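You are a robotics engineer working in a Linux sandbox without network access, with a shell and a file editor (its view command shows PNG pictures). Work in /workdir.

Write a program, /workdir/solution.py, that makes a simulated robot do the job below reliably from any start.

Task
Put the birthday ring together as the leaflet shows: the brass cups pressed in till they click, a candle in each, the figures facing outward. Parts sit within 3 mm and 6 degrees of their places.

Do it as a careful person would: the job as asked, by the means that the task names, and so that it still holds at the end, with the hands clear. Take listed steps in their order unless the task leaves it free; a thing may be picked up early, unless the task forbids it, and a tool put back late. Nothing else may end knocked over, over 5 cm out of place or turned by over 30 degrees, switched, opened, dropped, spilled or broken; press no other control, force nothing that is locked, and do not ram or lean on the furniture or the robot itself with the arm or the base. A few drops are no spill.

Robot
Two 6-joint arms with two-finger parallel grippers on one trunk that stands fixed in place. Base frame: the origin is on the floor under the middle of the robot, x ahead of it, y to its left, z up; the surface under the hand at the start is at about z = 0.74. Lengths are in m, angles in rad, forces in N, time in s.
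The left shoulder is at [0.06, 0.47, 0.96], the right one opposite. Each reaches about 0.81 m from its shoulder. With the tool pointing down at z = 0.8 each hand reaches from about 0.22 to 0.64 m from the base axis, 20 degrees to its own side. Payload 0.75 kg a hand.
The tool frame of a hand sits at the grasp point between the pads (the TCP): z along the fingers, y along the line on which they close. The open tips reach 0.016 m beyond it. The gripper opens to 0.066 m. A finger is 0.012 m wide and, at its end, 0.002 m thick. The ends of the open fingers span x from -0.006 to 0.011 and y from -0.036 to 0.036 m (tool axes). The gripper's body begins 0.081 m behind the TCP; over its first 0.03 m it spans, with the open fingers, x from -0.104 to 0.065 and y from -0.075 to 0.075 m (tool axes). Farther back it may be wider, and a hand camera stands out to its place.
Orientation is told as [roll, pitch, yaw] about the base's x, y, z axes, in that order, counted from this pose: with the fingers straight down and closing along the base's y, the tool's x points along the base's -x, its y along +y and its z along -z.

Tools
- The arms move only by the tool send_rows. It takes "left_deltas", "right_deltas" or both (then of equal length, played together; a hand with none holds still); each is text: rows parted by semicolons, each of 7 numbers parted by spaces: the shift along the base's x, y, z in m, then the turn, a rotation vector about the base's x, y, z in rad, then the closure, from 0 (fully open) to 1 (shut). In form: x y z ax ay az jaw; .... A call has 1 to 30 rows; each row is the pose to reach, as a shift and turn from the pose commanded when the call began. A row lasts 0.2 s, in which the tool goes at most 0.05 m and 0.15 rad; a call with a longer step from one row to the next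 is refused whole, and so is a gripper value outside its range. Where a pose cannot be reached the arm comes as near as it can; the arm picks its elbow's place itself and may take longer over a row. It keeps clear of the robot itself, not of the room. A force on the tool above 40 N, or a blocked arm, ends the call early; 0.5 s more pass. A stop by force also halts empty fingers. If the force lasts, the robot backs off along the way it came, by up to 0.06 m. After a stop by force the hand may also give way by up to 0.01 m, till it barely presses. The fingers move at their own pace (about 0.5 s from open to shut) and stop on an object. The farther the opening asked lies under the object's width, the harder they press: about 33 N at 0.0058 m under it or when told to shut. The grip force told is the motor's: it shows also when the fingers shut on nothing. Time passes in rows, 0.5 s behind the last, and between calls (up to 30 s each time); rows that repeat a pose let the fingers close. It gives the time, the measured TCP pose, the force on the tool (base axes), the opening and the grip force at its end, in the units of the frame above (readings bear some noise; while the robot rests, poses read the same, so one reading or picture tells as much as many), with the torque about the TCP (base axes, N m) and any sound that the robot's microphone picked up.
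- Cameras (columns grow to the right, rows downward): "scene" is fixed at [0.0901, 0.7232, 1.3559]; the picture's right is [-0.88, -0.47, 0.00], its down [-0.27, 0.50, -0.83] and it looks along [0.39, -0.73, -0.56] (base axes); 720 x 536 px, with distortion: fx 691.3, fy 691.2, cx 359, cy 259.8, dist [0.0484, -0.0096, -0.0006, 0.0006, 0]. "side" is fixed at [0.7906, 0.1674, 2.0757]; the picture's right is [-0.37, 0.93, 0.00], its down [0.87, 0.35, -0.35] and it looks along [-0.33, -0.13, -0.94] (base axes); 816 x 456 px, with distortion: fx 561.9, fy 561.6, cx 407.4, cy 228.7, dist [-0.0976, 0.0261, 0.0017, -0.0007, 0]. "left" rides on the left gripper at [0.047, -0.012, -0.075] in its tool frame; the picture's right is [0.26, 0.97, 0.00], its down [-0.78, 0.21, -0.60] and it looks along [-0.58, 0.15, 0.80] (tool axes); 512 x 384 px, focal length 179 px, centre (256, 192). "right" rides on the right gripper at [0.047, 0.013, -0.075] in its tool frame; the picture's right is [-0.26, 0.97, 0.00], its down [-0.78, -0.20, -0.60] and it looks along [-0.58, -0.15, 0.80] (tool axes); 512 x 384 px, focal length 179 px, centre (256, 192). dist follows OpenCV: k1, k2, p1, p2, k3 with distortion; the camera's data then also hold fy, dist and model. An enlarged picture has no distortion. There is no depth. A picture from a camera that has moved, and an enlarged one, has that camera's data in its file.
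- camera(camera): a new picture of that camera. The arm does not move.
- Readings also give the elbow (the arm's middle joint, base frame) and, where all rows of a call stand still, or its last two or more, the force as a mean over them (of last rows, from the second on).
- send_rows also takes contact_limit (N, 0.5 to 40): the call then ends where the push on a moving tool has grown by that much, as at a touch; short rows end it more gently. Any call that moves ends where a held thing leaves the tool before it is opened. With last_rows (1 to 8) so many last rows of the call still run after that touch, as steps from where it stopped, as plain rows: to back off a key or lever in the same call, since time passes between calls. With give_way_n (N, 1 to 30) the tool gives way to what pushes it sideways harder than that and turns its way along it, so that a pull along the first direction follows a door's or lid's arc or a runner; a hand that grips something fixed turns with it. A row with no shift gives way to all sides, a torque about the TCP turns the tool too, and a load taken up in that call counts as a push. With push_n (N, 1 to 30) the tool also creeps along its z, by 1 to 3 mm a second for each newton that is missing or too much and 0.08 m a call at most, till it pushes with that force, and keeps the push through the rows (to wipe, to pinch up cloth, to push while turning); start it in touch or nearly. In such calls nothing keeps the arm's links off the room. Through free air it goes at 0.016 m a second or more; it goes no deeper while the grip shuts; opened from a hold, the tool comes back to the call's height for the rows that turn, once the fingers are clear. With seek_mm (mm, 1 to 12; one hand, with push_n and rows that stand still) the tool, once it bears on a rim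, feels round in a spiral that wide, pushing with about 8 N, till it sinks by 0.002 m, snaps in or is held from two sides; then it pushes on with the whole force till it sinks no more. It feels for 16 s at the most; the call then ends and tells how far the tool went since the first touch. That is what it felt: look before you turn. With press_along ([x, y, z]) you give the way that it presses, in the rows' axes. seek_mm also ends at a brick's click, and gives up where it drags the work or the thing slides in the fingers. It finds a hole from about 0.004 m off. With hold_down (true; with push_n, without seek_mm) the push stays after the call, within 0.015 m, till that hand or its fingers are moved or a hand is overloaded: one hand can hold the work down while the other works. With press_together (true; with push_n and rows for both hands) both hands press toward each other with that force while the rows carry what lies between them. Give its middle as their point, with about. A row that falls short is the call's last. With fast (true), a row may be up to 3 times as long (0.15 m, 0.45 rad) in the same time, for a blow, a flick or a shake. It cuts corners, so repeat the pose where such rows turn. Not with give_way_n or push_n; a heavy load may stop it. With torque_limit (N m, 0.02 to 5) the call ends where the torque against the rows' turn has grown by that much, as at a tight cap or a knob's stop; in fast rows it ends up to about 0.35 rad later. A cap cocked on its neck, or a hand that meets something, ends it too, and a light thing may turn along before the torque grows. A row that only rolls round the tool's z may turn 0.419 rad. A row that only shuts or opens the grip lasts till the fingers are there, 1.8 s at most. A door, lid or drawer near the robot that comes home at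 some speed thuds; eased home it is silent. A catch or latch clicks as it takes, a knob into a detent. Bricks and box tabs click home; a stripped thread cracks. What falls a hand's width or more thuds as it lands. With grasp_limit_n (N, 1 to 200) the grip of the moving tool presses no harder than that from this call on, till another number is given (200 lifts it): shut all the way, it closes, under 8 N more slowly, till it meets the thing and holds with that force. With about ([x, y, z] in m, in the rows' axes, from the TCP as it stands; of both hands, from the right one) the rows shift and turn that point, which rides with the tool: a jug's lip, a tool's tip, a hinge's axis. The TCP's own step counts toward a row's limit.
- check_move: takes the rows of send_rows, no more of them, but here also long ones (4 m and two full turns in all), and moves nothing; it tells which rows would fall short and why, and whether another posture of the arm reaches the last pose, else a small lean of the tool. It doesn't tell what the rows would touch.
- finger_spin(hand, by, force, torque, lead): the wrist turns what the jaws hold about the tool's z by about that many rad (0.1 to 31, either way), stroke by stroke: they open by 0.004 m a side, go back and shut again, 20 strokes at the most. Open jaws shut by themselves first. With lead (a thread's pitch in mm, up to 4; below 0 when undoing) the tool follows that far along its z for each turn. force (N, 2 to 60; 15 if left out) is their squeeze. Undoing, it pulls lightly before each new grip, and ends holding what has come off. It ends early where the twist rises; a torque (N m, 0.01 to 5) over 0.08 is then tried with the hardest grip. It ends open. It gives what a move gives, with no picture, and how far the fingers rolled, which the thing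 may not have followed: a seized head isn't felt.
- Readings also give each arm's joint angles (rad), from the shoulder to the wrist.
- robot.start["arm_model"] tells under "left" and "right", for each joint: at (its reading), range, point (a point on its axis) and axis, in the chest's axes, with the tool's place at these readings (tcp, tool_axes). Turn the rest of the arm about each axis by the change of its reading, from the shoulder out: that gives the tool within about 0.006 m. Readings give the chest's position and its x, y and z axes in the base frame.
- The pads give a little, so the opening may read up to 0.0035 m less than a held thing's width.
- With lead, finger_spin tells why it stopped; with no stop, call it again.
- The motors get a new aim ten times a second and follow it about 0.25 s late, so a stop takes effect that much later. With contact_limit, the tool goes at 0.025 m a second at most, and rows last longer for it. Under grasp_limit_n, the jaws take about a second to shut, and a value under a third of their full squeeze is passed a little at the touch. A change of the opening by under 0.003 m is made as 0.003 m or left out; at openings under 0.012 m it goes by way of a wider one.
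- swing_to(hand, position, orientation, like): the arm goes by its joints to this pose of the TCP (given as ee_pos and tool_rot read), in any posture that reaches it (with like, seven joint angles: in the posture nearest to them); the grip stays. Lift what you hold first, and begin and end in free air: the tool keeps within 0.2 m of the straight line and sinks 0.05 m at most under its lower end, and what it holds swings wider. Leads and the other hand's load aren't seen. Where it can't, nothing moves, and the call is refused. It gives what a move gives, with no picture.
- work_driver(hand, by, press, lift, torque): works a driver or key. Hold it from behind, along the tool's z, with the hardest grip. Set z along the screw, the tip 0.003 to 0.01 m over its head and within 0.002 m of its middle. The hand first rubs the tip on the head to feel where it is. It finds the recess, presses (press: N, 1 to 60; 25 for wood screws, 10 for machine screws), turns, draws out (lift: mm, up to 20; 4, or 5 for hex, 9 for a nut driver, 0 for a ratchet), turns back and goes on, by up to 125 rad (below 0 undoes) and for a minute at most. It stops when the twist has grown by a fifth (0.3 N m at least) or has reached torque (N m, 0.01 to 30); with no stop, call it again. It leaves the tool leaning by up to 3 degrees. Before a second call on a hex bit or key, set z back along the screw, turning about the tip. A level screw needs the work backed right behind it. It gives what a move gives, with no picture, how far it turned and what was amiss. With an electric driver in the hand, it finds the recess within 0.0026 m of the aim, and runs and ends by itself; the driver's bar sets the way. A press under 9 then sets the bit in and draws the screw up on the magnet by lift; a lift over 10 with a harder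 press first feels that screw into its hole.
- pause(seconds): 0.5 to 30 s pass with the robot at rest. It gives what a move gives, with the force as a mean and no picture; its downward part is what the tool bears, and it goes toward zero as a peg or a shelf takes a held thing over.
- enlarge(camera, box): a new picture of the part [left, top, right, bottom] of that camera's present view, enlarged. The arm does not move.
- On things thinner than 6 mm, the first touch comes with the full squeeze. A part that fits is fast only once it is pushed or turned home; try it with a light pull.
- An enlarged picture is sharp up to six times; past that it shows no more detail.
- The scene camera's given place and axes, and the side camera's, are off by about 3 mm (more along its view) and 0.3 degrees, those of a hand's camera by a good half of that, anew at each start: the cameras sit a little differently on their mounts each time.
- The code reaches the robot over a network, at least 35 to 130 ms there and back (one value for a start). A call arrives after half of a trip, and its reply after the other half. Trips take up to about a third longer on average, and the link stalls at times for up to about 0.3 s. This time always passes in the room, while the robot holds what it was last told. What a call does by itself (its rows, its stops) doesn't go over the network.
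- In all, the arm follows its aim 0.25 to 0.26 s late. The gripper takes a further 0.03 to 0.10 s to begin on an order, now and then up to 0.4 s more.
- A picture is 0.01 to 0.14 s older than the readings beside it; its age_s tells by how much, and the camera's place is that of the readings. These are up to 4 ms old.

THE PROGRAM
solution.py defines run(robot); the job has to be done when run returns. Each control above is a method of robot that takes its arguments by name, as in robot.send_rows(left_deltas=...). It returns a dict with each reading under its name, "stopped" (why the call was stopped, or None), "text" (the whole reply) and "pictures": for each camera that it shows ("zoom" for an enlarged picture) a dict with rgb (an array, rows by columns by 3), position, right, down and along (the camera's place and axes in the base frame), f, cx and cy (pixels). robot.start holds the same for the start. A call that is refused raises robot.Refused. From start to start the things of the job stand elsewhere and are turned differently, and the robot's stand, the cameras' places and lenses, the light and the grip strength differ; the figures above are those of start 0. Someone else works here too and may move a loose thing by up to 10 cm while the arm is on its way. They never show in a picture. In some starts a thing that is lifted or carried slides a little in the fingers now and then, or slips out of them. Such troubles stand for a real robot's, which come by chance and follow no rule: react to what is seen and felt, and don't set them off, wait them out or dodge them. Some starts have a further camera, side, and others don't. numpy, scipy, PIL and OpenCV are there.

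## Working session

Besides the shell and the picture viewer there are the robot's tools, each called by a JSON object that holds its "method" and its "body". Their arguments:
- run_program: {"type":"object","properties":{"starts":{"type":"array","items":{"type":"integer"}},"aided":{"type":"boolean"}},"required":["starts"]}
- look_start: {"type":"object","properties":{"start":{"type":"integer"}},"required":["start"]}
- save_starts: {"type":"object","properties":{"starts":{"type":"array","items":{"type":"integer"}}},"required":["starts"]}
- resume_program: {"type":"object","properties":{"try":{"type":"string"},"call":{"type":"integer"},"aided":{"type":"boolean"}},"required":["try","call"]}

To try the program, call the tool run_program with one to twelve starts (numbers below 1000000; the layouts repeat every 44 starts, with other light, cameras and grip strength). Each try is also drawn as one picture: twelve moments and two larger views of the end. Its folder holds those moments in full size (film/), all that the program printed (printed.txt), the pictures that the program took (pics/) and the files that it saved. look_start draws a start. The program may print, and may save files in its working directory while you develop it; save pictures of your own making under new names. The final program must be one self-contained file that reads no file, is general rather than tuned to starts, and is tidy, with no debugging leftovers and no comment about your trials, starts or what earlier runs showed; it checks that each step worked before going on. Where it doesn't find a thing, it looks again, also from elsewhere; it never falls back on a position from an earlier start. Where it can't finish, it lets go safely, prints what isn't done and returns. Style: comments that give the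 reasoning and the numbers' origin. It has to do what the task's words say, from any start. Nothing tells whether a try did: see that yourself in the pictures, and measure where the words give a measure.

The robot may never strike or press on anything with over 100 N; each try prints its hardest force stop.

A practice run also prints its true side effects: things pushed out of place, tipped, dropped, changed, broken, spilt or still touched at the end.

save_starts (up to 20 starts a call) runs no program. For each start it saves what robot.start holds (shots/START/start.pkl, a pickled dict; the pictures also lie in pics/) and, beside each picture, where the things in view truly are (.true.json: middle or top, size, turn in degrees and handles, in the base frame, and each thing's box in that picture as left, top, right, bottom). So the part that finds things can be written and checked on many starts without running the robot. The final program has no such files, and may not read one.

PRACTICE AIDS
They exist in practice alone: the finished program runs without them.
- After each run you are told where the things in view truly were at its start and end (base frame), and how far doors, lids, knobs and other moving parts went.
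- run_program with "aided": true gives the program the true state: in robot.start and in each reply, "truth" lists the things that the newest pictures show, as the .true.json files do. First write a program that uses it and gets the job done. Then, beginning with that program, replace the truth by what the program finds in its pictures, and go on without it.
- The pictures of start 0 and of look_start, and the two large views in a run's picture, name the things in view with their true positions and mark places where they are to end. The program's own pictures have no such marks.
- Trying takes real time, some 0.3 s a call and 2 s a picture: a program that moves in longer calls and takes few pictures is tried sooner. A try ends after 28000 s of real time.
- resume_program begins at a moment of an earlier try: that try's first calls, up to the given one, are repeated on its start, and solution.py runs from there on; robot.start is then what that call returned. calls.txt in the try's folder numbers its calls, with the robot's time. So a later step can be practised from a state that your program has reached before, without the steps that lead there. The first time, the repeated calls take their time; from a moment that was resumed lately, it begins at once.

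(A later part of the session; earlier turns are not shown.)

```bash
cd /workdir; cat src/j_errand.py
```

```text
from i_plan import *


# ---------------------------------------------------------------- picking and placing

TIPS = np.array([(x, 0, 16) for x in (-1, 7.3)]) * MM    # the ends of the fingers' last edge
# The chamfers take a part from 2 mm off. After three misses at the middle, it is tried round it.
TRIES = np.vstack([np.zeros((3, 2)), arc(0, 0, 1.5, 0, 576, 5)]) * MM
OVER_RING = UP * (RING_HEIGHT + 15 * MM)


def lowest_tip(tool):
    return TIPS[apply(tool, TIPS)[:, 2].argmin()]


class Errand:
    """One pick and place. While the part is gripped, held is its pose in the tool frame."""

    def __init__(self, world, thing, move):
        self.world, self.thing, self.kind, self.move = world, thing, thing.kind, move
        self.arm, self.grip, self.opening = move.arm, move.grip, move.grip.opening(move.skew)
        self.held = self.origin = None

    def over(self, tool, T):
        """A tool pose raised till the fingertips are 15 mm over the part at T."""
        top = outline_of(self.kind, T)[:, 2].max()
        return shifted(tool, UP * (top + 15 * MM - apply(tool, TIPS)[:, 2].min()))

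    def holds(self):
        # The pads give, so the opening reads up to 3.5 mm under the part's width.
        return self.held is not None and -4.5 * MM < self.arm.width - self.grip.width < 3 * MM

    def check(self, moved=True):
        """Make sure that a move ran to its end with the part still in the fingers."""
        if self.held is not None:
            self.thing.put(self.arm.T @ self.held)
            if not self.holds():
                raise Missing(self.thing, "slipped out of the fingers")
        if not moved:
            raise Trouble(f"the {self.arm.name} arm was stopped: {self.arm.stop}")

    def approach(self):
        """Look at the part from close above; False if the move has to be planned again."""
        arm, thing, planned = self.arm, self.thing, self.move.start
        self.world.use(arm)
        thing.T, arm.jaw = planned, 1 - self.opening / OPEN
        self.world.travel(arm, self.over(self.grip.tool(planned, self.move.skew), planned))
        self.origin, = self.world.measure(arm.close_view(outline_of(self.kind, planned)), [thing], 5 * MM)
        off = difference(thing.T, planned)
        return norm(off[:2]) < 4 * MM and norm(off[3:]) < 8 * DEG

    def grasp(self):
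        """Shut the fingers on the part; returns its pose in the tool frame."""
        arm, tool = self.arm, self.grip.tool(self.origin, self.move.skew)
        self.check(arm.glide(tool, 0.008))
        for _ in range(5):
            # Sideways the fingers centre the part; along their width and length they do not.
            if norm(((arm.T[:3, 3] - tool[:3, 3]) @ tool[:3, :3]) * [1, 0.7, 1]) > 2.2 * MM:
                step = arm.joints(tool) - arm.q
                self.check(arm.nudge(step * (np.abs(step) > [0.001, 0.001, 0.002, 0.01, 0.008, 0.02])))
        if norm(arm.T[:3, 3] - tool[:3, 3]) > 5 * MM:
            raise Missing(self.thing, "cannot be reached by the fingers")
        pinch = apply(inverse(arm.T) @ tool, PINCH)
        arm.set_jaw(0)
        return shifted(inverse(self.grip.T), (pinch - PINCH) * [1, 0, 1])

    def open_up(self):
        """Open the fingers and rise clear of the part."""
        arm = self.arm
        arm.set_jaw(self.opening)
        self.check(arm.lift(self.over(arm.T, self.thing.T)[2, 3] - arm.T[2, 3]))

    def draw(self, shift):
        """Slide a part of the ring a little way along the table, without taking it out of its seat."""
        self.origin = pose(self.move.start[:3, :3], self.origin[:3, 3])
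        tool = shifted(self.origin, shift + UP * MM) @ inverse(self.grasp())
        self.check(self.arm.dip(tool, PINCH, height=1 * MM) and self.arm.relax())
        self.open_up()

    def pick(self):
        self.held = self.grasp()
        self.check()
        self.check(self.arm.lift(0.03))
        self.see_held(self.arm.close_view(outline_of(self.kind, self.thing.T)), self.move.skew)

    def see_held(self, view, skew=0.0):
        """Fit the held part; between the pads it can slide and swivel, but hardly move across them.
        Friction may have kept a part that was taken askew from turning all the way."""
        tool = view.tool

        def fitted(T, x=0.0, z=0.0, swivel=0.0, twist=0.7 * DEG, yaw=0.0):
            pinch = apply(tool, PINCH)
            T = pose(turn(tool[:3, 1] * swivel + UP * yaw), pinch + tool[:3, :3] @ [x, 0, z]) @ shifted(T, -pinch)
            prior = spread([2 * MM, 0.4 * MM, 1.3 * MM], [twist, 3 * DEG, twist], tool[:3, :3])
            # That holds at the pinch, and is carried over to the part's origin.
            lever = np.eye(6)
            lever[:3, 3:] = cross(np.eye(3), pinch - T[:3, 3]).T
            body = Body(self.kind, T, lever.T @ prior @ lever)
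            fit([view], [body], None, (), narrowing(3 * MM * view.f / 0.1))
            return body

        body = max((fitted(tool @ self.held, twist=0.7 * DEG + abs(skew) / 4, yaw=-angle)
                    for angle in {0, skew / 2, skew}), key=lambda body: body.score)
        for _ in range(3):
            # A part that has slid by more than 3 mm is found only from a start that is nearer to it.
            # Most parts then score about 0.5, but a cup's circles still fit when it has swivelled.
            if body.score > (0.94 if self.kind == "cup" else 0.68):
                break
            starts = itertools.product((0, -4 * MM, 4 * MM), (0, 4 * MM), (0, -8 * DEG, 8 * DEG))
            bodies = [fitted(body.T, *start, 1.5 * DEG) for start in starts]
            if self.kind == "cup" and lean_of(self.origin) > 10 * DEG:
                # Taken lying, a cup may point anywhere, as the pads touch only its rim.
                tilted = turned(body.T, UP * CUP_HEIGHT, tiltings(8 * DEG, 32 * DEG))
                bodies += [fitted(T, twist=3 * DEG) for T in tilted]
            best = max(bodies, key=lambda body: body.score)
            if best.score < body.score + 0.05 or best.matched <= body.matched:
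                break
            body = best
        if body.score < 0.68 and self.kind in FIGURES:
            # Taken by its rounded edges, a figure may also roll between the pads and ride up on them.
            rolled = turned(tool @ self.held, apply(self.grip.T, PINCH), [0 * UP] + tiltings(15 * DEG, 30 * DEG))
            bodies = [Body(self.kind, T @ pose(None, UP * rise), spread(4 * MM, 8 * DEG))
                      for T in rolled for rise in (0, -6 * MM, 6 * MM)]
            body = max(body, best_fit([view], bodies, ()), key=lambda body: body.score)
        if body.score < FITS:
            raise Missing(self.thing, "cannot be made out in the fingers")
        self.held = inverse(tool) @ body.T

    def carry(self, T):
        try:
            self.world.travel(self.arm, T @ inverse(self.held), self.thing, self.held)
        finally:
            self.check()

    def hover(self, T):
        """Bring the held part to a pose, and see how it lies in the fingers there."""
        self.carry(T)
        self.see_held(self.arm.close_view(outline_of(self.kind, self.thing.T)))

    def bring_to(self, T):
        """The tool's pose that puts the held part at T, or at the nearest pose that looks the same."""
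        now = self.arm.T @ self.held
        if self.kind in ("cup", "candle") and T[2, 2] > 0.9:
            T = pose(aligning(now[:3, 2], T[:3, 2]) @ now[:3, :3], T[:3, 3])
        else:
            T = min(twins(self.kind, T), key=lambda twin: norm(difference(twin, now)[3:]))
        return T @ inverse(self.held)

    def height_over(self, T):
        return (self.arm.T @ self.held)[2, 3] - T[2, 3]

    def sinks_into(self, seat):
        """Go down till something bears the part, and tell whether it has then come to its seat."""
        moved = self.arm.sink(self.height_over(seat) + 4 * MM)
        seated = self.height_over(seat) < 4.5 * MM
        self.check(moved or seated)
        return seated

    def let_go(self, base=None):
        self.arm.relax()
        self.thing.put(self.arm.T @ self.held, base)
        self.held = None
        self.open_up()

    def put_down(self, T):
        arm, thing = self.arm, self.thing
        self.hover(shifted(T, UP * 15 * MM))
        self.check(arm.glide(shifted(T, UP * 3 * MM) @ inverse(self.held), 0.004))
        if not self.sinks_into(T):
            raise Trouble(f"something lies under the {thing}")
        self.let_go()
        thing.T = shifted(T, (thing.T[:3, 3] - T[:3, 3]) * [1, 1, 0])
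        self.world.measure(arm.close_view(outline_of(self.kind, thing.T)), [thing])

    def tries(self):
        """The offsets at which to try a seat. A part that swivels in the fingers by more than it does
        in sliding meets something with one end, and then more trying would not help."""
        first = self.held
        for offset in TRIES:
            yield offset
            if norm(difference(self.held, first)[3:]) > 15 * DEG:
                break
        raise Missing(self.thing, "does not go in")

    def insert(self, locate, point, span=0.0):
        """Lower the part into its seat, which locate looks for, with the given point of it first."""
        arm, depth = self.arm, DEPTH[self.kind]
        for offset in self.tries():
            seat = locate()
            entry = shifted(seat, np.r_[offset, depth - 1 * MM])
            self.check(arm.dip(self.bring_to(entry), apply(self.held, point), span))
            if self.sinks_into(seat):
                return
            # The part stands on the rim of its seat. That tells its height, and so its distance
            # along the line of sight, which is what a picture tells least well.
            sight = unit(apply(arm.T @ self.held, point) - (arm.T @ arm.eye)[:3, 3])
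            lower = 0.6 * np.clip(self.height_over(seat) - depth + 1 * MM, -3 * MM, 3 * MM)
            self.held = shifted(self.held, sight @ arm.T[:3, :3] * lower / max(-sight[2], 0.6))
            self.check(arm.lift(max(depth + 12 * MM - self.height_over(seat), 5 * MM)))

    def see_past(self, quarter, points, hover):
        """Where a quarter is, seen from near a hovering pose of the held part, but so that neither
        it nor the hand hides these points of the quarter's own frame."""
        arm, tool, points = self.arm, hover @ inverse(self.held), apply(quarter.T, points)
        whole = HandView(arm, arm.frame)
        cover = cv2.dilate(whole.hidden | whole.draw(SOLIDS[self.kind], arm.T @ self.held), np.ones((7, 7)))
        room = self.world.room(self.thing)
        load = np.vstack([hand_points(arm, arm.width), apply(self.held, part_points(self.kind))])

        def worth(T):
            pixels = whole.project(apply(arm.T @ inverse(T), points))
            shown = np.mean(whole.inside(pixels, 10) & ~whole.lookup(cover, pixels))
            # The flatter the line of sight, the more an error in height shows as one in place.
            sight = (T @ arm.eye)[:3, 3] - points.mean(0)
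            slant = max(norm(sight[:2]) / sight[2] - max(0.5, np.tan(lean_of(T @ pose(DOWN))) + 0.3), 0)
            return min(shown, 0.85) - slant - norm(T[:3, 3] - tool[:3, 3]) / 0.2

        steps = np.array([-110, -80, -60, -40, -25, -12, 0, 12, 25, 40, 60, 80, 110]) * MM
        poses = sorted((shifted(tool, (x, y, z)) for x in steps for y in steps for z in (0, 0.02, 0.04)), key=worth)
        best = next((T for T in poses[::-1] if arm.reaches(T) and room.clearance(apply(T, load)) >= 8 * MM
                     and arm.joints(T)[2] > min(arm.joints(tool)[2], EASY_ELBOW) - 0.02), tool)
        self.carry(best @ self.held)
        return self.world.measure(arm.close_view(points, 0.025), [quarter], held=(self.thing, self.held))[0]

    def plug(self, quarter, seat):
        """Set a cup, candle or figure into a quarter, in whose frame seat is its pose."""
        depth = DEPTH[self.kind]
        mouth = apply(seat, np.insert(arc(0, 0, CUP_RIM, 0, 360, 24), 2, depth, axis=1))
        raised = UP * (depth + 12 * MM)

        def locate():
            T = self.see_past(quarter, mouth, shifted(self.move.end, raised)) @ seat
            self.hover(self.bring_to(shifted(T, raised)) @ self.held)
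            return T

        self.insert(locate, np.zeros(3))
        self.let_go(quarter)

    def see_end(self, quarter, end):
        """Where a quarter is, seen by its knob or its socket."""
        rim = SOLIDS[self.kind][0].rings[-1]
        return self.see_past(quarter, rim[norm(rim - end) < 0.055], shifted(self.move.end, OVER_RING))

    def join(self, before):
        """Lower a quarter's knob into the socket before it."""
        def locate():
            seat = self.see_end(before, SOCKET) @ NEXT_QUARTER
            self.hover(shifted(seat, OVER_RING))
            return seat

        self.insert(locate, KNOB, 0.04)
        self.let_go()
        self.thing.T = before.T @ NEXT_QUARTER

    def close_ring(self, before, after):
        """Lower the last quarter into both joints. The play of the others leaves its gap up to 7 mm
        off. So it goes in tilted, knob first, which draws the quarter before it along till its own
        socket, 9 mm higher, is over the knob after it. A miss swivels it by its tilt, so after two
        it has to be gripped anew."""
        arm = self.arm
        for _ in range(2):
            seat = self.see_end(before, SOCKET) @ NEXT_QUARTER
            first, second = apply(seat, KNOB), apply(self.see_end(after, KNOB), KNOB)
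            level = aligning(unit(apply(seat, SOCKET) - first), unit(second - first)) @ seat[:3, :3]
            tilted = level @ rot_y(4.5 * DEG)
            self.hover(pose(tilted, first - tilted @ KNOB + OVER_RING))
            knob_in, socket_in = (pose(tilted, place - tilted @ end + UP * (RING_HEIGHT - 1 * MM))
                                  for end, place in ((KNOB, first), (SOCKET, second)))
            self.check(arm.dip(self.bring_to(knob_in), apply(self.held, KNOB), 0.06))
            self.check(arm.glide(self.bring_to(shifted(knob_in, -UP * 4.5 * MM))))
            for offset in TRIES[1:]:
                tool = self.bring_to(shifted(socket_in, np.r_[offset, 0]))
                self.check(arm.dip(tool, apply(self.held, SOCKET), 0.06, 4.5 * MM))
                # A dip goes 3 mm further than told, unless the socket lands on the knob.
                if self.height_over(socket_in) < -0.4 * MM:
                    break
            seat = pose(level, second - level @ SOCKET)
            self.check(arm.glide(self.bring_to(shifted(seat, UP * 8 * MM))))
            if self.sinks_into(seat):
                self.let_go()
                self.thing.T = seat
                return
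            self.check(arm.lift(OVER_RING[2] - self.height_over(seat)))
        raise Missing(self.thing, "does not go in")

    def give_up(self):
        """After trouble: put back what is still held, and get the hand clear. A part that had to be
        taken askew goes to its spare place instead, where it stays in reach even if it tips over."""
        arm, back = self.arm, self.move.end if self.move.skew else self.origin
        if self.holds():
            self.carry(shifted(back, UP * 0.03))
            with contextlib.suppress(Trouble):
                self.see_held(arm.close_view(outline_of(self.kind, self.thing.T)))
            if self.kind == "candle" and back[2, 2] > 0.9:
                self.insert(lambda: back, np.zeros(3))     # into the hole in its rack
            else:
                self.check(arm.dip(self.bring_to(shifted(back, UP * 15 * MM)), self.held[:3, 3]))
                self.sinks_into(back)
            self.let_go()
            self.thing.T = back
        else:
            self.held = None
            arm.set_jaw(max(self.opening, arm.width))
            arm.lift(0.04)

    def abandon(self):
        """Set down what is held wherever the hand is."""
        if self.holds():
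            self.arm.sink(outline_of(self.kind, self.arm.T @ self.held)[:, 2].min() - TABLE + 4 * MM)
        self.held = None
        self.give_up()
```

```bash
cd /workdir; cat src/d_arm.py
```

```text
from c_vision import *


# ---------------------------------------------------------------- the arms
# Link lengths, joint ranges and the camera's mount are those of robot.start["arm_model"] and of
# the robot's description. The left arm is the mirror image of the right one.

UPPER_ARM, FOREARM, WRIST = 0.30585, 0.300, 0.1997
ELBOW_CRANK = 0.19595              # the upper arm's own bend
MOUNT = pose(np.array([[-0.2560, -0.7758, -0.5767], [0.9667, -0.2055, -0.1527],
                       [0.0, -0.5966, 0.8025]]), (0.0472, 0.01245, -0.0755))
# Inside the joints' ranges, and clear of a straight elbow or wrist: with the elbow under 0.75 rad
# its friction alone reads as nearly the 40 N that stop a move.
LOWEST = np.array([-1.3, -1.0, 0.75, -2.2, 0.3, -2.98])
HIGHEST = np.array([2.0, 1.18, 2.7, 2.2, 2.14, 2.98])
EASY_ELBOW = 0.9                   # bent this far, the elbow's friction reads as 30 N at the most
# Friction keeps each joint this far behind its aim (rad), and the arm hangs this far under it,
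# with the wrist 0.45 m out. At the shoulder both grow with the reach, by the second row a metre.
DRAG = np.array([[2.5, 21.0, 10.0, 2.5, 5.5, 4.0], [0, 24.0, 0, 0, 0, 0]]) * 1e-3
SAG = np.array([[0.0, 23.0, 6.0, 0.0, 0.5, 0.0], [0, 53.0, 0, 0, 0, 0]]) * 1e-3
# The torque with which each joint follows its aim (N m per rad), from its lag under a push. The
# elbow's friction bears half of what comes on it, so it counts as twice as stiff as it is.
STIFFNESS = np.array([43.0, 265.0, 450.0, 24.0, 45.0, 10.0])


class Trouble(Exception):
    """A step did not go as planned; the text says how."""


class Arm:
    """One arm. Poses are true ones, as far as errors holds what its readings get wrong."""

    def __init__(self, robot, name):
        self.robot, self.name = robot, name
        self.side = 1 if name == "right" else -1
        self.shoulder = np.array([0.06, -0.47 * self.side, 0.96])
        mirror = np.diag([1.0, self.side, 1.0, 1.0])
        self.mount = mirror @ MOUNT @ np.diag([self.side, 1.0, 1.0, 1.0])
        self.calibrate(np.zeros(18))
        self.drag, self.sag = DRAG.copy(), SAG.copy()
        self.white = np.ones(3, np.float32)
        self.jaw, self.clicked = 0.0, False
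        self.frame = robot.start["pictures"][name]     # a whole picture, for the camera's lens
        self.read(robot.start)
        self.aim, self.stop = self.q, None

    def calibrate(self, errors):
        """Errors: six of the joints' zeros, six of the shoulder's pose, six of the camera's."""
        self.errors = errors
        self.base = nudged(pose(None, self.shoulder), errors[6:12]) @ pose(None, -self.shoulder)
        self.eye = nudged(self.mount, errors[12:])

    def reading(self, q):
        """The tool's pose that the robot reads, or is told, at these joint angles."""
        waist = rot_z(self.side * q[0])
        forearm = waist @ rot_y(q[1] + q[2])
        R = forearm @ rot_z(self.side * q[3]) @ rot_y(q[4]) @ rot_z(self.side * q[5])
        elbow = self.shoulder + waist @ rot_y(q[1] + ELBOW_CRANK)[:, 2] * UPPER_ARM
        return pose(R, elbow + forearm[:, 2] * FOREARM + R[:, 2] * WRIST)

    def angles(self, T, elbow=ELBOW_CRANK):
        """The inverse of reading, elbow up; the wrist stays in the reach of this elbow angle."""
        x, y, z = (T[..., :3, 3] - T[..., :3, 2] * WRIST - self.shoulder).T
        reach = UPPER_ARM ** 2 + FOREARM ** 2 + 2 * UPPER_ARM * FOREARM * np.cos(elbow - ELBOW_CRANK)
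        waist, out = np.arctan2(y, x), np.minimum(np.hypot(x, y), np.sqrt(np.abs(reach - z ** 2)))
        cosine = (out ** 2 + z ** 2 - UPPER_ARM ** 2 - FOREARM ** 2) / (2 * UPPER_ARM * FOREARM)
        bend = np.arccos(np.clip(cosine, -1, 1))
        rise = np.arctan2(out, z) - np.arctan2(FOREARM * np.sin(bend), UPPER_ARM + FOREARM * np.cos(bend))
        M = rot_y(-rise - bend) @ rot_z(-waist) @ T[..., :3, :3]
        return np.stack([self.side * waist, rise - ELBOW_CRANK, bend + ELBOW_CRANK,
                         self.side * np.arctan2(M[..., 1, 2], M[..., 0, 2]),
                         np.arccos(np.clip(M[..., 2, 2], -1, 1)),
                         self.side * np.arctan2(M[..., 2, 1], -M[..., 2, 0])], -1)

    def tool(self, q):
        return self.base @ self.reading(q + self.errors[:6])

    def joints(self, T, elbow=0.5):
        q = self.angles(inverse(self.base) @ T, elbow + self.errors[2]) - self.errors[:6]
        q[..., 5] = wrap(q[..., 5])
        return q

    def reaches(self, T, margin=0.0):
        q = self.joints(T)
        return ((q >= LOWEST + margin) & (q <= HIGHEST - margin)).all(-1)

    @property
    def T(self):
        return self.tool(self.q)

    def read(self, reply):
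        # The pose is told in finer steps than the joints are, so the joints are taken from it.
        roll, pitch, yaw = reply[self.name + "_tool_rot"]
        self.q = self.angles(pose(rot_z(yaw) @ rot_y(pitch) @ rot_x(roll) @ DOWN,
                                  reply[self.name + "_ee_pos"]))
        self.width = reply[self.name + "_gripper_width"]
        self.clicked |= any(sound in str(reply.get("heard")) for sound in ("snap", "click"))
        self.reply = reply

    def swing(self, q):
        """Aim at these joint angles in absolute terms, which rows, being relative, cannot do."""
        T = self.reading(q)
        R = T[:3, :3] @ DOWN
        angles = [np.arctan2(R[2, 1], R[2, 2]), -np.arcsin(R[2, 0]), np.arctan2(R[1, 0], R[0, 0])]
        with contextlib.suppress(self.robot.Refused):
            self.read(self.robot.swing_to(hand=self.name, position=T[:3, 3].tolist(),
                                          orientation=[float(a) for a in angles],
                                          like=np.insert(q, 2, 0.0).tolist()))
            self.aim = self.q if self.reply["stopped"] else q

    def play(self, aims):
        """Send the joints through these aims. Returns whether they ran without a stop."""
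        steps = []
        for aim in aims:
            last = steps[-1] if steps else self.aim
            step = difference(self.reading(aim), self.reading(last))
            count = int(max(norm(step[:3]) / 0.036, norm(step[3:]) / 0.12)) + 1
            steps += [last + (aim - last) * (i + 1) / count for i in range(count)]
        for first in range(0, len(steps), 24):
            chunk, origin = steps[first:first + 24], self.reading(self.aim)
            rows = "; ".join(" ".join(f"{v:.5f}" for v in (*difference(self.reading(q), origin), self.jaw))
                             for q in chunk)
            self.read(self.robot.send_rows(**{self.name + "_deltas": rows}))
            short = "out of reach" in self.reply["text"]
            self.aim, self.stop = chunk[-1], self.reply["stopped"] or "a row fell short" * short
            if self.stop:
                # A stop leaves the aim near where the arm has got to; it is set anew.
                self.aim = self.q
                self.swing(self.aim_for(np.zeros(6)))
                return False
        return True

    def lag(self, q, way):
        """How far each joint's aim is from it while it turns this way (1 or -1) or rests (0)."""
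        out = UPPER_ARM * np.sin(q[1] + ELBOW_CRANK) + FOREARM * np.sin(q[1] + q[2])
        return np.array([1, out - 0.45]) @ (way * self.drag - self.sag)

    def follow(self, path):
        """Move the joints along a path, aiming ahead of it by what their friction holds back."""
        path = np.array(path)
        moves = np.diff(np.vstack([self.q, path]), axis=0)
        way, travelled, aims = np.zeros(6), np.zeros(6), []
        for q, move in zip(path, moves):
            # A joint turns about only for more than the 1.5 mrad step of its encoder.
            travelled = np.where(move * travelled < 0, move, travelled + move)
            way = np.where(np.abs(travelled) > 1.2e-3, np.sign(travelled), way)
            aims.append(q + self.lag(q, way))
        # The slack is taken up first, so that all joints set off together.
        first = path[min(2, len(path) - 1)] - self.q
        if not self.play([self.q + self.lag(self.q, np.sign(first) * (np.abs(first) > 1.2e-3))] + aims):
            return False
        # Each arm has its own friction, which is learnt a little from every move.
        more = np.clip(self.aim - self.q - self.lag(self.q, way), -DRAG[0], DRAG[0]) * np.abs(way)
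        self.drag[0] += 0.12 * more * way
        self.sag[0] -= 0.12 * more
        return True

    def line(self, start, end, step=0.02, elbow=0.0):
        """Joint angles along a straight line between two poses, as near as the arm reaches."""
        whole = difference(end, start)
        count = int(max(norm(whole[:3]) / step, norm(whole[3:]) / 0.1)) + 1
        poses = np.array([nudged(start, whole * (i + 1) / count) for i in range(count)])
        return list(np.clip(self.joints(poses, max(elbow, LOWEST[2] - 0.08)), LOWEST - 0.08, HIGHEST + 0.04))

    def upward(self, T, height, step=0.02):
        """A line straight up, but drawn in by some millimetres where it would stretch the elbow."""
        return self.line(T, shifted(T, UP * height), step, min(self.joints(T)[2], EASY_ELBOW))

    def glide(self, T, step=0.02):
        return self.follow(self.line(self.T, T, step))

    def lift(self, height):
        return self.follow(self.upward(self.T, height, 0.006))

    def slopes(self, point):
        """How a point of the tool moves, and how the tool turns, with each joint."""
        at = pose(None, point)
        return np.array([difference(self.tool(self.q + step) @ at, self.T @ at)
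                         for step in np.eye(6) * 1e-5]).T / 1e-5

    def aim_for(self, step):
        """The aim for a small step; joints that are to stay aim at the middle of their slack."""
        return self.q + step + self.lag(self.q, np.sign(step))

    def nudge(self, step, still=()):
        """A correction. A joint that rests further behind its aim than expected has that much more
        friction, so the step is added to that aim. The joints named as still keep theirs."""
        aim = self.aim_for(step)
        aim = np.where((self.aim + step - aim) * step > 0, self.aim + step, aim)
        aim[list(still)] = self.aim[list(still)]
        return self.play([aim])

    def relax(self):
        return self.play([self.aim_for(np.zeros(6))])

    def dip(self, T, point, span=0.0, height=7 * MM):
        """Lower a point of the tool through where it is at the pose T, true to about 0.7 mm.

        Joints that set off together stick and slip by a millimetre or two. So the waist and the
        elbow line up a little higher, and the shoulder alone goes down. A feature that spans some
        length has to be turned right as well.
        """
        hover = self.joints(T)
        hover[1] += height / self.slopes(point)[2, 1]
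        if not self.follow(list(np.linspace(self.q, hover, 5)[1:])):
            return False
        at, used = pose(None, point), [0, 1, 2, 5][:3 + (span > 0)]
        for nudges_left in range(7, -1, -1):
            J, miss = self.slopes(point), difference(T @ at, self.T @ at)
            left = miss - J[:, 1] * miss[2] / J[2, 1]
            if norm(left[:2]) + span * abs(left[5]) < 0.6 * MM + span * 0.004 or not nudges_left:
                break
            step = np.zeros(6)
            step[used] = np.linalg.solve(J[np.ix_(used, used)], miss[used])
            if not self.nudge(step * (np.abs(step) > [0.0005, 0, 0.001, 0, 0, 0.002]), still=[1, 3, 4]):
                return False
        aim = self.aim_for(np.eye(6)[1] * (miss[2] - 3 * MM) / J[2, 1])
        return self.play([(self.aim + aim) / 2, aim])

    def sink(self, depth):
        """Go straight down, giving way sideways, till something bears the tool or by this depth.

        The arm gives 0.3 mm a newton near its shoulder and 1.2 mm far out; no step presses with
        more than 11 N.
        """
        floor = self.T[2, 3] - depth
        stride = min(8 * MM, 11 * (self.slopes(np.zeros(3))[2] ** 2 / STIFFNESS).sum())
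        while self.T[2, 3] > floor:
            before = self.T
            step = self.joints(shifted(before, -UP * stride)) - self.q
            aim = self.aim_for(step * [0, 1, 0, 0, 0, 0]) + step * [1, 0, 1, 1, 1, 1]
            if not self.play([aim - step / 2, aim]):
                return False
            if before[2, 3] - self.T[2, 3] < 0.375 * stride:
                break
        return True

    def press(self, point, force):
        """Press a point of the tool straight down with a force, and ease off again."""
        step = self.slopes(point)[:3].T @ (-UP * force) / STIFFNESS
        touch = self.aim_for(step * [0, 1, 0, 0, 0, 0]) - step * [0, 1, 0, 0, 0, 0]
        self.play([touch + step * share for share in (0.2, 0.4, 0.6, 0.8, 1, 1, 1, 1, 0.5, 0)])

    def set_jaw(self, width):
        self.jaw = float(np.clip(1 - width / OPEN, 0, 1))
        return self.play([self.aim])

    def picture(self, box):
        return self.robot.enlarge(camera=self.name, box=[int(v) for v in box])["pictures"]["zoom"]

    def wide_view(self):
        """The upper half of the camera's view, which the fingers leave free, at twice the size."""
        left, right = self.picture((0, 0, 256, 192)), self.picture((256, 0, 512, 192))
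        return HandView(self, dict(left, rgb=np.hstack([left["rgb"], right["rgb"]])))

    def close_view(self, points, border=12 * MM):
        """A picture enlarged, by four times at most, to what lies round these points."""
        local = apply(inverse(self.T @ self.eye), points)
        depth = np.maximum(local[:, 2:], 0.03)
        f, centre, size = self.frame["f"], [self.frame["cx"], self.frame["cy"]], np.array([512, 384])
        low = np.clip(((local[:, :2] - border) / depth * f).min(0) + centre, 0, size)
        high = np.clip(((local[:, :2] + border) / depth * f).max(0) + centre, 0, size)
        extent = np.ceil(128 * max(((high - low) / size).max(), 0.25)) * np.array([4, 3])
        corner = np.clip(np.rint((low + high - extent) / 2), 0, size - extent)
        return HandView(self, self.picture((*corner, *(corner + extent))))


def evenly(start, end):
    """Joint angles that go evenly from start to end."""
    count = int((np.abs(end - start) / [0.05, 0.05, 0.05, 0.09, 0.09, 0.09]).max()) + 1
    return list(np.linspace(start, end, count + 1)[1:])


class HandView(View):
    """A picture from a hand's camera, in which the fingers hide their part."""

    def __init__(self, arm, picture):
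        super().__init__(picture, arm.white)
        self.arm, self.q, self.width = arm, arm.q, arm.width
        self.place()

    def place(self):
        """Put the camera where the arm's calibration has it."""
        tool = self.arm.tool(self.q)
        self.T = tool @ self.arm.eye
        fingers = self.draw(finger_solids(self.width), tool)
        self.hidden = cv2.dilate(fingers, np.ones((2 * int(self.f / 90) + 1,) * 2, np.uint8))

    @property
    def tool(self):
        """The tool's pose that goes with the camera's, which a fit may have corrected."""
        return self.T @ inverse(self.arm.eye)


def tool_axes(yaw, lean=0.0, toward=0.0):
    """Fingers down with the camera behind them as seen along yaw, then leant to point toward."""
    return turn(lean * np.array([np.sin(toward), -np.cos(toward), 0])) @ rot_z(yaw) @ DOWN
```

```bash
cd /workdir; grep -H MOVED runs/0[3-6]*/log.txt | grep -v "057_\|055_" | awk '{ $1=substr($1,6,14); print }' | cut -c1-150 | head -70; ls runs | grep -E "start(24|68|332)$"
```

```text
030_start3/log 71 ring quarter [0.327, 0.16, 0.764] tilt 0 from belief 65 mm
030_start3/log 87 brass candle cup [0.483, -0.159, 0.767] tilt 1 from belief 113 mm
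030_start3/log 102 ring quarter [0.405, -0.01, 0.792] tilt 19 from belief 75 mm
030_start3/log 120 ring quarter [0.277, -0.047, 0.78] tilt 1 from belief 109 mm
030_start3/log 175 ring quarter [0.427, -0.049, 0.784] tilt 0 from belief 102 mm
030_start3/log 192 ring quarter [0.469, -0.006, 0.782] tilt 0 from belief 115 mm
030_start3/log 218 brass candle cup [0.444, -0.061, 0.794] tilt 21 from belief 106 mm
030_start3/log 219 brass candle cup [0.388, 0.029, 0.783] tilt 2 from belief 212 mm
030_start3/log 284 brass candle cup [0.278, -0.085, 0.781] tilt 1 from belief 65 mm
030_start3/log 319 brass candle cup [0.388, -0.122, 0.784] tilt 1 from belief 116 mm
030_start3/log 343 brass candle cup [0.43, -0.08, 0.783] tilt 0 from belief 62 mm
030_start3/log 370 birthday candle [0.387, 0.028, 0.83] tilt 0 from belief 316 mm
030_start3/log 390 birthday candle [0.279, -0.016, 0.827] tilt 0 from belief 117 mm
030_start3/log 407 birthday candle [0.28, -0.081, 0.828] tilt 0 from belief 64 mm
030_start3/log 427 birthday candle [0.387, -0.121, 0.826] tilt 1 from belief 114 mm
030_start3/log 446 birthday candle [0.432, -0.075, 0.827] tilt 0 from belief 66 mm
030_start3/log 468 five figure [0.327, -0.122, 0.804] tilt 1 from belief 178 mm
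030_start3/log 484 flower figure [0.389, -0.195, 0.882] tilt 9 from belief 189 mm
030_start3/log 485 flower figure [0.319, 0.026, 0.802] tilt 0 from belief 395 mm
030_start3/log 513 heart figure [0.558, -0.254, 0.824] tilt 24 from belief 188 mm
030_start3/log 514 heart figure [0.458, -0.043, 0.829] tilt 6 from belief 412 mm
030_start4/log 72 flower figure [0.292, -0.201, 0.784] tilt 1 from belief 197 mm
030_start4/log 88 ring quarter [0.395, -0.073, 0.779] tilt 1 from belief 122 mm
030_start4/log 109 ring quarter [0.434, 0.059, 0.792] tilt 4 from belief 66 mm
030_start4/log 110 ring quarter [0.421, 0.025, 0.781] tilt 0 from belief 82 mm
030_start4/log 112 ring quarter [0.479, 0.025, 0.822] tilt 0 from belief 32 mm
030_start4/log 144 ring quarter [0.28, -0.007, 0.783] tilt 0 from belief 75 mm
030_start4/log 168 ring quarter [0.29, -0.05, 0.78] tilt 1 from belief 105 mm
030_start4/log 170 ring quarter [0.334, 0.028, 0.783] tilt 0 from belief 29 mm
030_start4/log 173 ring quarter [0.253, -0.111, 0.823] tilt 0 from belief 141 mm
030_start4/log 194 brass candle cup [0.365, -0.092, 0.782] tilt 1 from belief 91 mm
030_start4/log 257 brass candle cup [0.409, -0.024, 0.802] tilt 15 from belief 37 mm
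030_start4/log 258 brass candle cup [0.406, 0.054, 0.783] tilt 0 from belief 65 mm
030_start4/log 311 brass candle cup [0.29, 0.037, 0.782] tilt 1 from belief 118 mm
030_start4/log 340 brass candle cup [0.272, -0.022, 0.782] tilt 1 from belief 64 mm
030_start4/log 376 birthday candle [0.366, -0.088, 0.823] tilt 0 from belief 271 mm
030_start4/log 395 birthday candle [0.44, 0.002, 0.827] tilt 1 from belief 119 mm
030_start4/log 412 birthday candle [0.5, -0.073, 0.895] tilt 5 from belief 95 mm
030_start4/log 413 birthday candle [0.409, 0.058, 0.827] tilt 1 from belief 65 mm
030_start4/log 430 birthday candle [0.29, 0.045, 0.823] tilt 0 from belief 117 mm
030_start4/log 450 birthday candle [0.34, -0.052, 0.903] tilt 0 from belief 46 mm
030_start4/log 451 birthday candle [0.273, -0.02, 0.826] tilt 1 from belief 61 mm
030_start4/log 471 five figure [0.343, 0.062, 0.892] tilt 2 from belief 465 mm
030_start4/log 472 five figure [0.347, 0.076, 0.802] tilt 2 from belief 477 mm
030_start4/log 502 flower figure [0.405, -0.073, 0.897] tilt 0 from belief 174 mm
030_start4/log 503 flower figure [0.421, -0.054, 0.8] tilt 0 from belief 199 mm
030_start4/log 520 heart figure [0.343, -0.098, 0.882] tilt 1 from belief 357 mm
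030_start4/log 521 heart figure [0.306, -0.073, 0.793] tilt 1 from belief 397 mm
030_start5/log 73 ring quarter [0.381, 0.195, 0.799] tilt 5 from belief 35 mm
030_start5/log 74 ring quarter [0.356, 0.331, 0.8] tilt 1 from belief 104 mm
030_start5/log 92 brass candle cup [0.383, -0.196, 0.767] tilt 1 from belief 85 mm
030_start5/log 108 ring quarter [0.336, 0.038, 0.791] tilt 10 from belief 197 mm
030_start5/log 109 ring quarter [0.277, 0.04, 0.764] tilt 1 from belief 216 mm
030_start5/log 123 ring quarter [0.349, -0.035, 0.813] tilt 1 from belief 115 mm
030_start5/log 128 ring quarter [0.349, -0.032, 0.775] tilt 1 from belief 64 mm
030_start5/log 141 ring quarter [0.431, 0.343, 0.749] tilt 0 from belief 101 mm
030_start5/log 142 ring quarter [0.441, 0.341, 0.749] tilt 0 from belief 111 mm
030_start5/log 173 ring quarter [0.431, 0.061, 0.786] tilt 0 from belief 131 mm
030_start5/log 199 ring quarter [0.356, 0.126, 0.787] tilt 1 from belief 106 mm
030_start5/log 202 ring quarter [0.292, 0.073, 0.782] tilt 0 from belief 33 mm
030_start5/log 205 ring quarter [0.311, 0.149, 0.823] tilt 1 from belief 71 mm
030_start5/log 207 ring quarter [0.35, 0.114, 0.781] tilt 1 from belief 61 mm
030_start5/log 224 brass candle cup [0.271, 0.076, 0.782] tilt 2 from belief 87 mm
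030_start5/log 248 brass candle cup [0.312, -0.042, 0.779] tilt 1 from belief 75 mm
030_start5/log 284 brass candle cup [0.378, -0.041, 0.782] tilt 1 from belief 65 mm
030_start5/log 314 brass candle cup [0.403, -0.054, 0.802] tilt 37 from belief 34 mm
030_start5/log 315 brass candle cup [0.423, 0.068, 0.784] tilt 0 from belief 111 mm
030_start5/log 374 birthday candle [0.27, 0.072, 0.823] tilt 1 from belief 294 mm
030_start5/log 397 birthday candle [0.411, -0.068, 0.834] tilt 30 from belief 139 mm
030_start5/log 398 birthday candle [0.315, -0.042, 0.826] tilt 1 from belief 124 mm
014_start24
042_start24
050_start68
058_start332
```

```bash
cd /workdir; cat src/h_world.py
```

```text
from g_room import *


# ---------------------------------------------------------------- what the robot knows

# Where the right hand looks in a survey (the left one mirrors it): the point on the table, and the
# tool's yaw, lean and direction of lean in degrees. The postures differ in every joint, which the
# calibration needs, and they show each part of the table from several sides.
SURVEY = [(0.27, -0.22, 0, 0, 0), (0.45, -0.30, -90, 0, 0), (0.47, -0.20, 20, 10, 30),
          (0.66, -0.32, 0, 25, 0), (0.48, -0.14, 90, 10, 0), (0.50, 0.14, 150, 35, 60),
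          (0.30, 0.10, 30, 25, 80), (0.42, 0.02, -60, 20, 70), (0.74, -0.05, 10, 50, 20)]
PARK = (0.29, -0.45, 1.08)         # in front of the arm's own shoulder, over everything
# How far the calibrated camera may still lie from its true pose.
CAMERA_SPREAD = spread([1.5 * MM, 1.5 * MM, 2 * MM], 0.3 * DEG)


# The share of a part's outline that has to fit. Parts that are there score 0.7 to 1 in a close
# picture, and a bare spot or a part that lies some millimetres off scores under 0.5.
FITS = 0.55
APART = 20 * MM                    # quarters that are seen this far from their joint have left it


class Missing(Trouble):
    """A part is not where it was thought to be."""

    def __init__(self, thing, text="is not where it was"):
        super().__init__(f"the {thing} {text}")
        self.thing = thing


class Stuck(Trouble):
    """There is no way on with what is known of the table."""


class Thing:
    """One of the ring's parts. In a quarter's hole, it goes along with that quarter, its base."""

    def __init__(self, kind, T):
        self.kind, self.local, self.base = kind, T, None
        self.seated = self.clicked = False

    def __str__(self):
        return self.kind + " quarter" * (self.kind in QUARTERS)

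    @property
    def T(self):
        return self.local if self.base is None else self.base.T @ self.local

    @T.setter
    def T(self, T):
        self.local = T if self.base is None else inverse(self.base.T) @ T

    def put(self, T, base=None):
        self.base, self.T = base, T

    def body(self, shift, offset):
        """A body to fit, which starts at an offset and may lie about shift from there."""
        # What is seen of a quarter may leave its place along its arc open; joined, it rarely turns.
        T, yaw = shifted(self.T, offset), shift / 0.2 if self.seated and self.kind in QUARTERS else 5 * DEG
        if self.base is None:
            return resting_body(self.kind, T, shift, yaw)
        return Body(self.kind, T, spread(shift, [3 * DEG, 3 * DEG, yaw]), DEPTH[self.kind] + 0.5 * MM)


def outline_of(kind, T):
    return apply(T, corners(kind))


def narrowing(reach):
    """Search distances in pixels for a fit that may start this far off."""
    return [r for r in (reach, reach / 2, reach / 4) if r > 4] + [4, 3]


class World:
    """The arms and what they have seen, with moves that keep clear of all of it."""

    def __init__(self, robot):
        self.arms = [Arm(robot, name) for name in ("right", "left")]
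        self.things, self.working = [], None
        self.table = self.first_table = self.fixed = None
        self.tours = 0

    def of_kind(self, *kinds):
        return [thing for thing in self.things if thing.kind in kinds]

    @property
    def ring(self):
        return [quarter for quarter in self.of_kind(*QUARTERS) if quarter.seated]

    def known(self, *without):
        return [(thing.kind, thing.T) for thing in self.things if thing not in without]

    def room(self, *without):
        return Room(np.vstack([columns(*part) for part in self.known(*without)]), self.fixed)

    def parking(self, arm):
        return pose(DOWN, np.array(PARK) * [1, arm.side, 1])

    def tour(self):
        """Pictures of the whole table from 0.29 m above it; each tour turns the cameras anew."""
        self.use(None)
        spin = rot_z((0, 45, -45)[self.tours % 3] * DEG)
        self.tours += 1
        views = []
        for arm in self.arms:
            arm.jaw = 0.0
            for x, y, yaw, lean, toward in SURVEY:
                R = tool_axes(yaw * DEG * arm.side, lean * DEG, toward * DEG * arm.side)
                place = np.array([x, y * arm.side, TABLE]) + R[:, 2] * 0.29 / R[2, 2] - R[:, 0] * 0.025
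                arm.follow(evenly(arm.q, np.clip(arm.joints(pose(R @ spin, place)), LOWEST, HIGHEST)))
                views.append(arm.wide_view())
            arm.follow(evenly(arm.q, arm.joints(self.parking(arm))))
        return views

    def begin(self):
        """Calibrate the arms on the quarters, and find everything."""
        for arm in self.arms:
            arm.swing(arm.joints(self.parking(arm)))
        for _ in range(3):
            views = self.tour()
            if calibrate(self.arms, views):
                return self.survey(views)
        raise Trouble("the four quarters were not all found")

    def survey(self, views=(), sure=()):
        """Find the ring and the loose parts afresh, but for sure ones, and map what else is on the table."""
        views = list(views) or self.tour()
        for looks_left in (1, 0):
            self.things = [thing for thing in self.things if thing.seated or thing in sure]
            self.spot_ring(views)
            for kind in QUARTERS + FIGURES + ("cup", "candle"):
                if wanted := COUNTS[kind] - len(self.of_kind(kind)):
                    self.things += [Thing(kind, T) for T in self.sought(views, kind, wanted, AREA, 0.4)]
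            if len(self.things) == sum(COUNTS.values()) or not looks_left:
                break
            views += self.tour()
        self.table = Table(views, self.known())
        self.first_table, self.fixed = self.first_table or self.table, fixed_room(self.table)

    def sought(self, views, kind, wanted, area, least, *lost):
        """The likeliest poses at which some views show parts of a kind that are not known.

        Other brass things look much like a cup on its side. So a part counts as less likely where
        it does not stand upright, or where something foreign stood at first.
        """
        def belief(body, colour_score):
            upright = body.T[2, 2] > 0.9
            foreign = first and not first.room_at(body.T[:2, 3]) and not (upright and kind == "candle")
            return body.score * colour_score * (1 if upright else 0.6) * (0.5 if foreign else 1)

        known, first = self.known(*lost), self.first_table
        found = [(belief(*item), item[0]) for item in find(views, kind, wanted, area, known, bool(first))]
        taken, poses, middle = [T for other, T in known if other == kind], [], CORES[kind].mean(0)
        for chance, body in sorted(found, key=lambda item: -item[0]):
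            if body.score > least and chance > 0.27 and all(
                    norm(apply(T, middle) - apply(body.T, middle)) > 15 * MM for T in taken + poses):
                poses.append(body.T)
        return poses[:wanted]

    def spot(self, thing, views, area):
        """Note where some views show a loose part, if they show it."""
        found = self.sought(views, thing.kind, 1, area, FITS, thing)
        if found:
            thing.put(found[0])
        return bool(found)

    def spot_ring(self, views, area=AREA):
        """Note where some views show the joined quarters, if they do. From afar one of them may be
        fitted a centimetre along its arc, so all move as the middlemost does, unless they lie apart."""
        ring = self.ring
        seen = {quarter: T for quarter in ring for T in self.sought(views, quarter.kind, 1, area, FITS, *ring)}
        if not seen:
            return False
        moves = [T @ inverse(quarter.T) for quarter, T in seen.items()]
        places = np.array([quarter.T[:3, 3] for quarter in ring])
        move = min(moves, key=lambda a: sum(norm(apply(a, places) - apply(b, places)).sum() for b in moves))
        for quarter in ring:
            quarter.T = move @ quarter.T
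            if norm(seen.get(quarter, quarter.T)[:2, 3] - quarter.T[:2, 3]) > APART:
                quarter.T = seen[quarter]
        return len(seen) >= min(len(ring), 3)

    def viewpoints(self, point, aside, distance):
        """Clear poses from which a camera sees a point at this distance, by an angle aside from
        the fingers' direction: the arm, the pose and the direction of sight for each."""
        room, found = self.room(), []
        for arm in self.arms:
            hand, away = hand_points(arm, OPEN), point - arm.shoulder
            sight = unit(np.array([-np.sin(aside), -arm.eye[1, 3] / 0.1, np.cos(aside)]))
            for yaw in np.arange(0, 360, 30) * DEG:
                for lean in np.array([0, 20, 40]) * DEG:
                    R = tool_axes(yaw, lean, np.arctan2(away[1], away[0]))
                    T = pose(R, point - R @ (sight * distance + arm.eye[:3, 3]))
                    points = apply(T, hand)
                    if (arm.reaches(T, 0.05) and points[:, 2].min() > TABLE + 0.03
                            and room.clearance(points) >= MARGINS[-1]):
                        found.append((arm, T, R @ sight))
        return found

    def go_and_look(self, arm, T):
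        self.use(arm)
        arm.jaw = 0.0
        self.travel(arm, T)

    def look_from(self, point, distance):
        """Bring a camera to this distance from a point, each time from as different a side as can
        be, six times at the most. Yields the arm."""
        options, sights = self.viewpoints(point, 14 * DEG, distance), []

        def worth(option):
            arm, T, sight = option
            effort = 0.04 * norm(arm.joints(T) - arm.q) + 0.1 * (arm is not self.working)
            return (norm(sight - sights).min() if sights else -0.5 * norm(sight + UP)) - effort

        for _ in range(min(len(options), 6)):
            arm, T, sight = max(options, key=worth)
            sights.append(sight)
            self.go_and_look(arm, T)
            yield arm

    def look_round(self, centre):
        return (arm.wide_view() for arm in self.look_from(np.r_[centre[:2], TABLE], 0.27))

    def see_ring(self):
        """Measure the quarters against each other, in one enlarged picture of each from over their middle."""
        ring = self.ring
        arm = next(self.look_from(np.mean([quarter.T[:3, 3] for quarter in ring], 0), 0.27), None)
        if arm is None:
            raise Stuck("no camera can be brought over the ring")
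        first, *more = (arm.close_view(outline_of(quarter.kind, quarter.T), 6 * MM) for quarter in ring)
        self.measure(first, ring, more=more)

    def close_looks(self, point, outline):
        """Close pictures of a point: from where the hand is, if it is near, and from two more sides."""
        if self.working and norm(self.working.T[:3, 3] - point) < 0.1:
            yield self.working.close_view(outline, 0.025)
        for _, arm in zip(range(2), self.look_from(point, 0.18)):
            yield arm.close_view(outline, 0.025)

    def find_again(self, thing):
        """Whether a part is found round where it was last. If it is one of the joined quarters,
        the others will have moved with it."""
        joined = thing.seated = thing in self.ring
        centre, views = np.mean([part.T[:2, 3] for part in (self.ring if joined else [thing])], 0), []
        area = (np.maximum(centre - 0.2, AREA[0]), np.minimum(centre + 0.2, AREA[1]))
        for view in self.look_round(centre):
            views.append(view)
            if len(views) % 3 == 0 and (self.spot_ring(views, area) if joined else self.spot(thing, views, area)):
                return True
        return False

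    def read_five(self, five):
        """Tell the five's front from its back, which only a picture of its face can."""
        middle = apply(five.T, [0, 0, 40 * MM])
        options = self.viewpoints(middle, 40 * DEG, 0.19) + self.viewpoints(middle, 20 * DEG, 0.17)
        options.sort(key=lambda option: -abs(option[2] @ five.T[:3, 1]) - 0.1 * (option[0] is self.working))
        lead = 0
        for arm, T, _ in options[:12:3]:
            self.go_and_look(arm, T)
            view = arm.close_view(outline_of("five", five.T))
            ways = [resting_body("five", five.T @ pose(rot_z(angle)), 3 * MM, 5 * DEG) for angle in (0, np.pi)]
            for body in ways:
                fit([view], [body], None, self.known(five), narrowing(5 * MM * view.f / 0.18))
            if max(body.score for body in ways) > FITS:
                lead += ways[0].matched - ways[1].matched
            if abs(lead) > 0.12 * ways[0].count:
                five.T = five.T @ pose(rot_z(np.pi * (lead < 0)))
                return
        raise Missing(five, "cannot be read")

    def use(self, arm):
        """Only one arm is over the table at a time."""
        if self.working not in (None, arm):
            self.travel(self.working, self.parking(self.working))
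        self.working = arm
        if arm is not None:
            # The robot may have reset the arm's aim unasked, and rows would carry that error along.
            arm.swing(arm.aim)

    def route(self, arm, goal, held, grip):
        """Up, across and down to a pose, as low as leaves room: what slips out should not fall far."""
        room, start = self.room(held), arm.T
        points = hand_points(arm, max(arm.width, OPEN * (1 - arm.jaw)))
        if held is not None:
            points = np.vstack([points, apply(grip, part_points(held.kind))])
        for rise in (0, 0.01, 0.02, 0.035, 0.05, 0.07, 0.09, 0.12, 0.16, 0.22):
            level = min(start[2, 3], goal[2, 3]) + rise
            up, down = ([arm.joints(T)] + arm.upward(T, level - T[2, 3]) * int(level > T[2, 3])
                        for T in (start, goal))
            across = evenly(up[-1], down[-1])
            checked = np.linspace(up[-1], down[-1], 3 * len(across) + 1)
            swept = apply(np.array([arm.tool(q) for q in checked]), points)
            if swept[..., 2].min() > TABLE + 10 * MM and room.clearance(swept).min() >= 12 * MM:
                break
        return up[1:] + across + down[-2::-1]

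    def travel(self, arm, goal, held=None, grip=None):
        for _ in range(4):
            if arm.follow(self.route(arm, goal, held, grip)):
                return
            # Only with the elbow stretched can its friction alone have stopped the move.
            if arm.q[2] > EASY_ELBOW or "force" not in arm.stop:
                break
        raise Stuck(f"the {arm.name} arm was stopped on its way: {arm.stop}")

    def measure(self, view, things, slack=4 * MM, held=None, more=()):
        """Fit things to a picture, and to more from the same place, and note where they are. The poses
        returned are those at which the arm, by its own calibration, will meet them; its errors so drop out."""
        arm, views = view.arm, [view, *more]
        cups = [cup for cup in self.of_kind("cup") if cup.seated and cup.base in things and cup not in things]
        others = self.known(*things, *cups, held and held[0]) + ([(held[0].kind, arm.T @ held[1])] if held else [])
        # A fit finds a small part from 4 mm off, so where it fails it starts anew from all round.
        starts = [(np.zeros(3), slack), (np.zeros(3), 2.5 * slack)]
        starts += [(np.r_[offset, 0] * MM, slack) for radius, count in ((5, 7), (10, 13))
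                   for offset in arc(0, 0, radius, 0, 360, count)[1:]]
        results = []
        for offset, shift in starts:
            bodies = [thing.body(shift, offset) for thing in things]
            for thing, body in zip(things, bodies):
                body.cups = [cup.local for cup in cups if cup.base is thing]
            fit(views, bodies, CAMERA_SPREAD, others, narrowing(shift * view.f / view.depth(things[0].T[:3, 3])))
            results.append((min(bodies, key=lambda body: body.score), bodies, arm.tool(view.q) @ inverse(view.tool)))
            for each in views:
                each.place()
            if results[-1][0].score > FITS + 0.15 or not results[-1][0].count:
                break
        worst, bodies, own = max(results, key=lambda result: result[0].score)
        if worst.score < FITS:
            raise Missing(things[bodies.index(worst)])
        if things[0] in self.ring:
            # Joined quarters move together.
            shift = bodies[0].T[:3, 3] - things[0].T[:3, 3]
            for quarter in self.ring:
                quarter.T = shifted(quarter.T, shift)
        for thing, body in zip(things, bodies):
            thing.T = body.T
        return [own @ body.T for body in bodies]
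```

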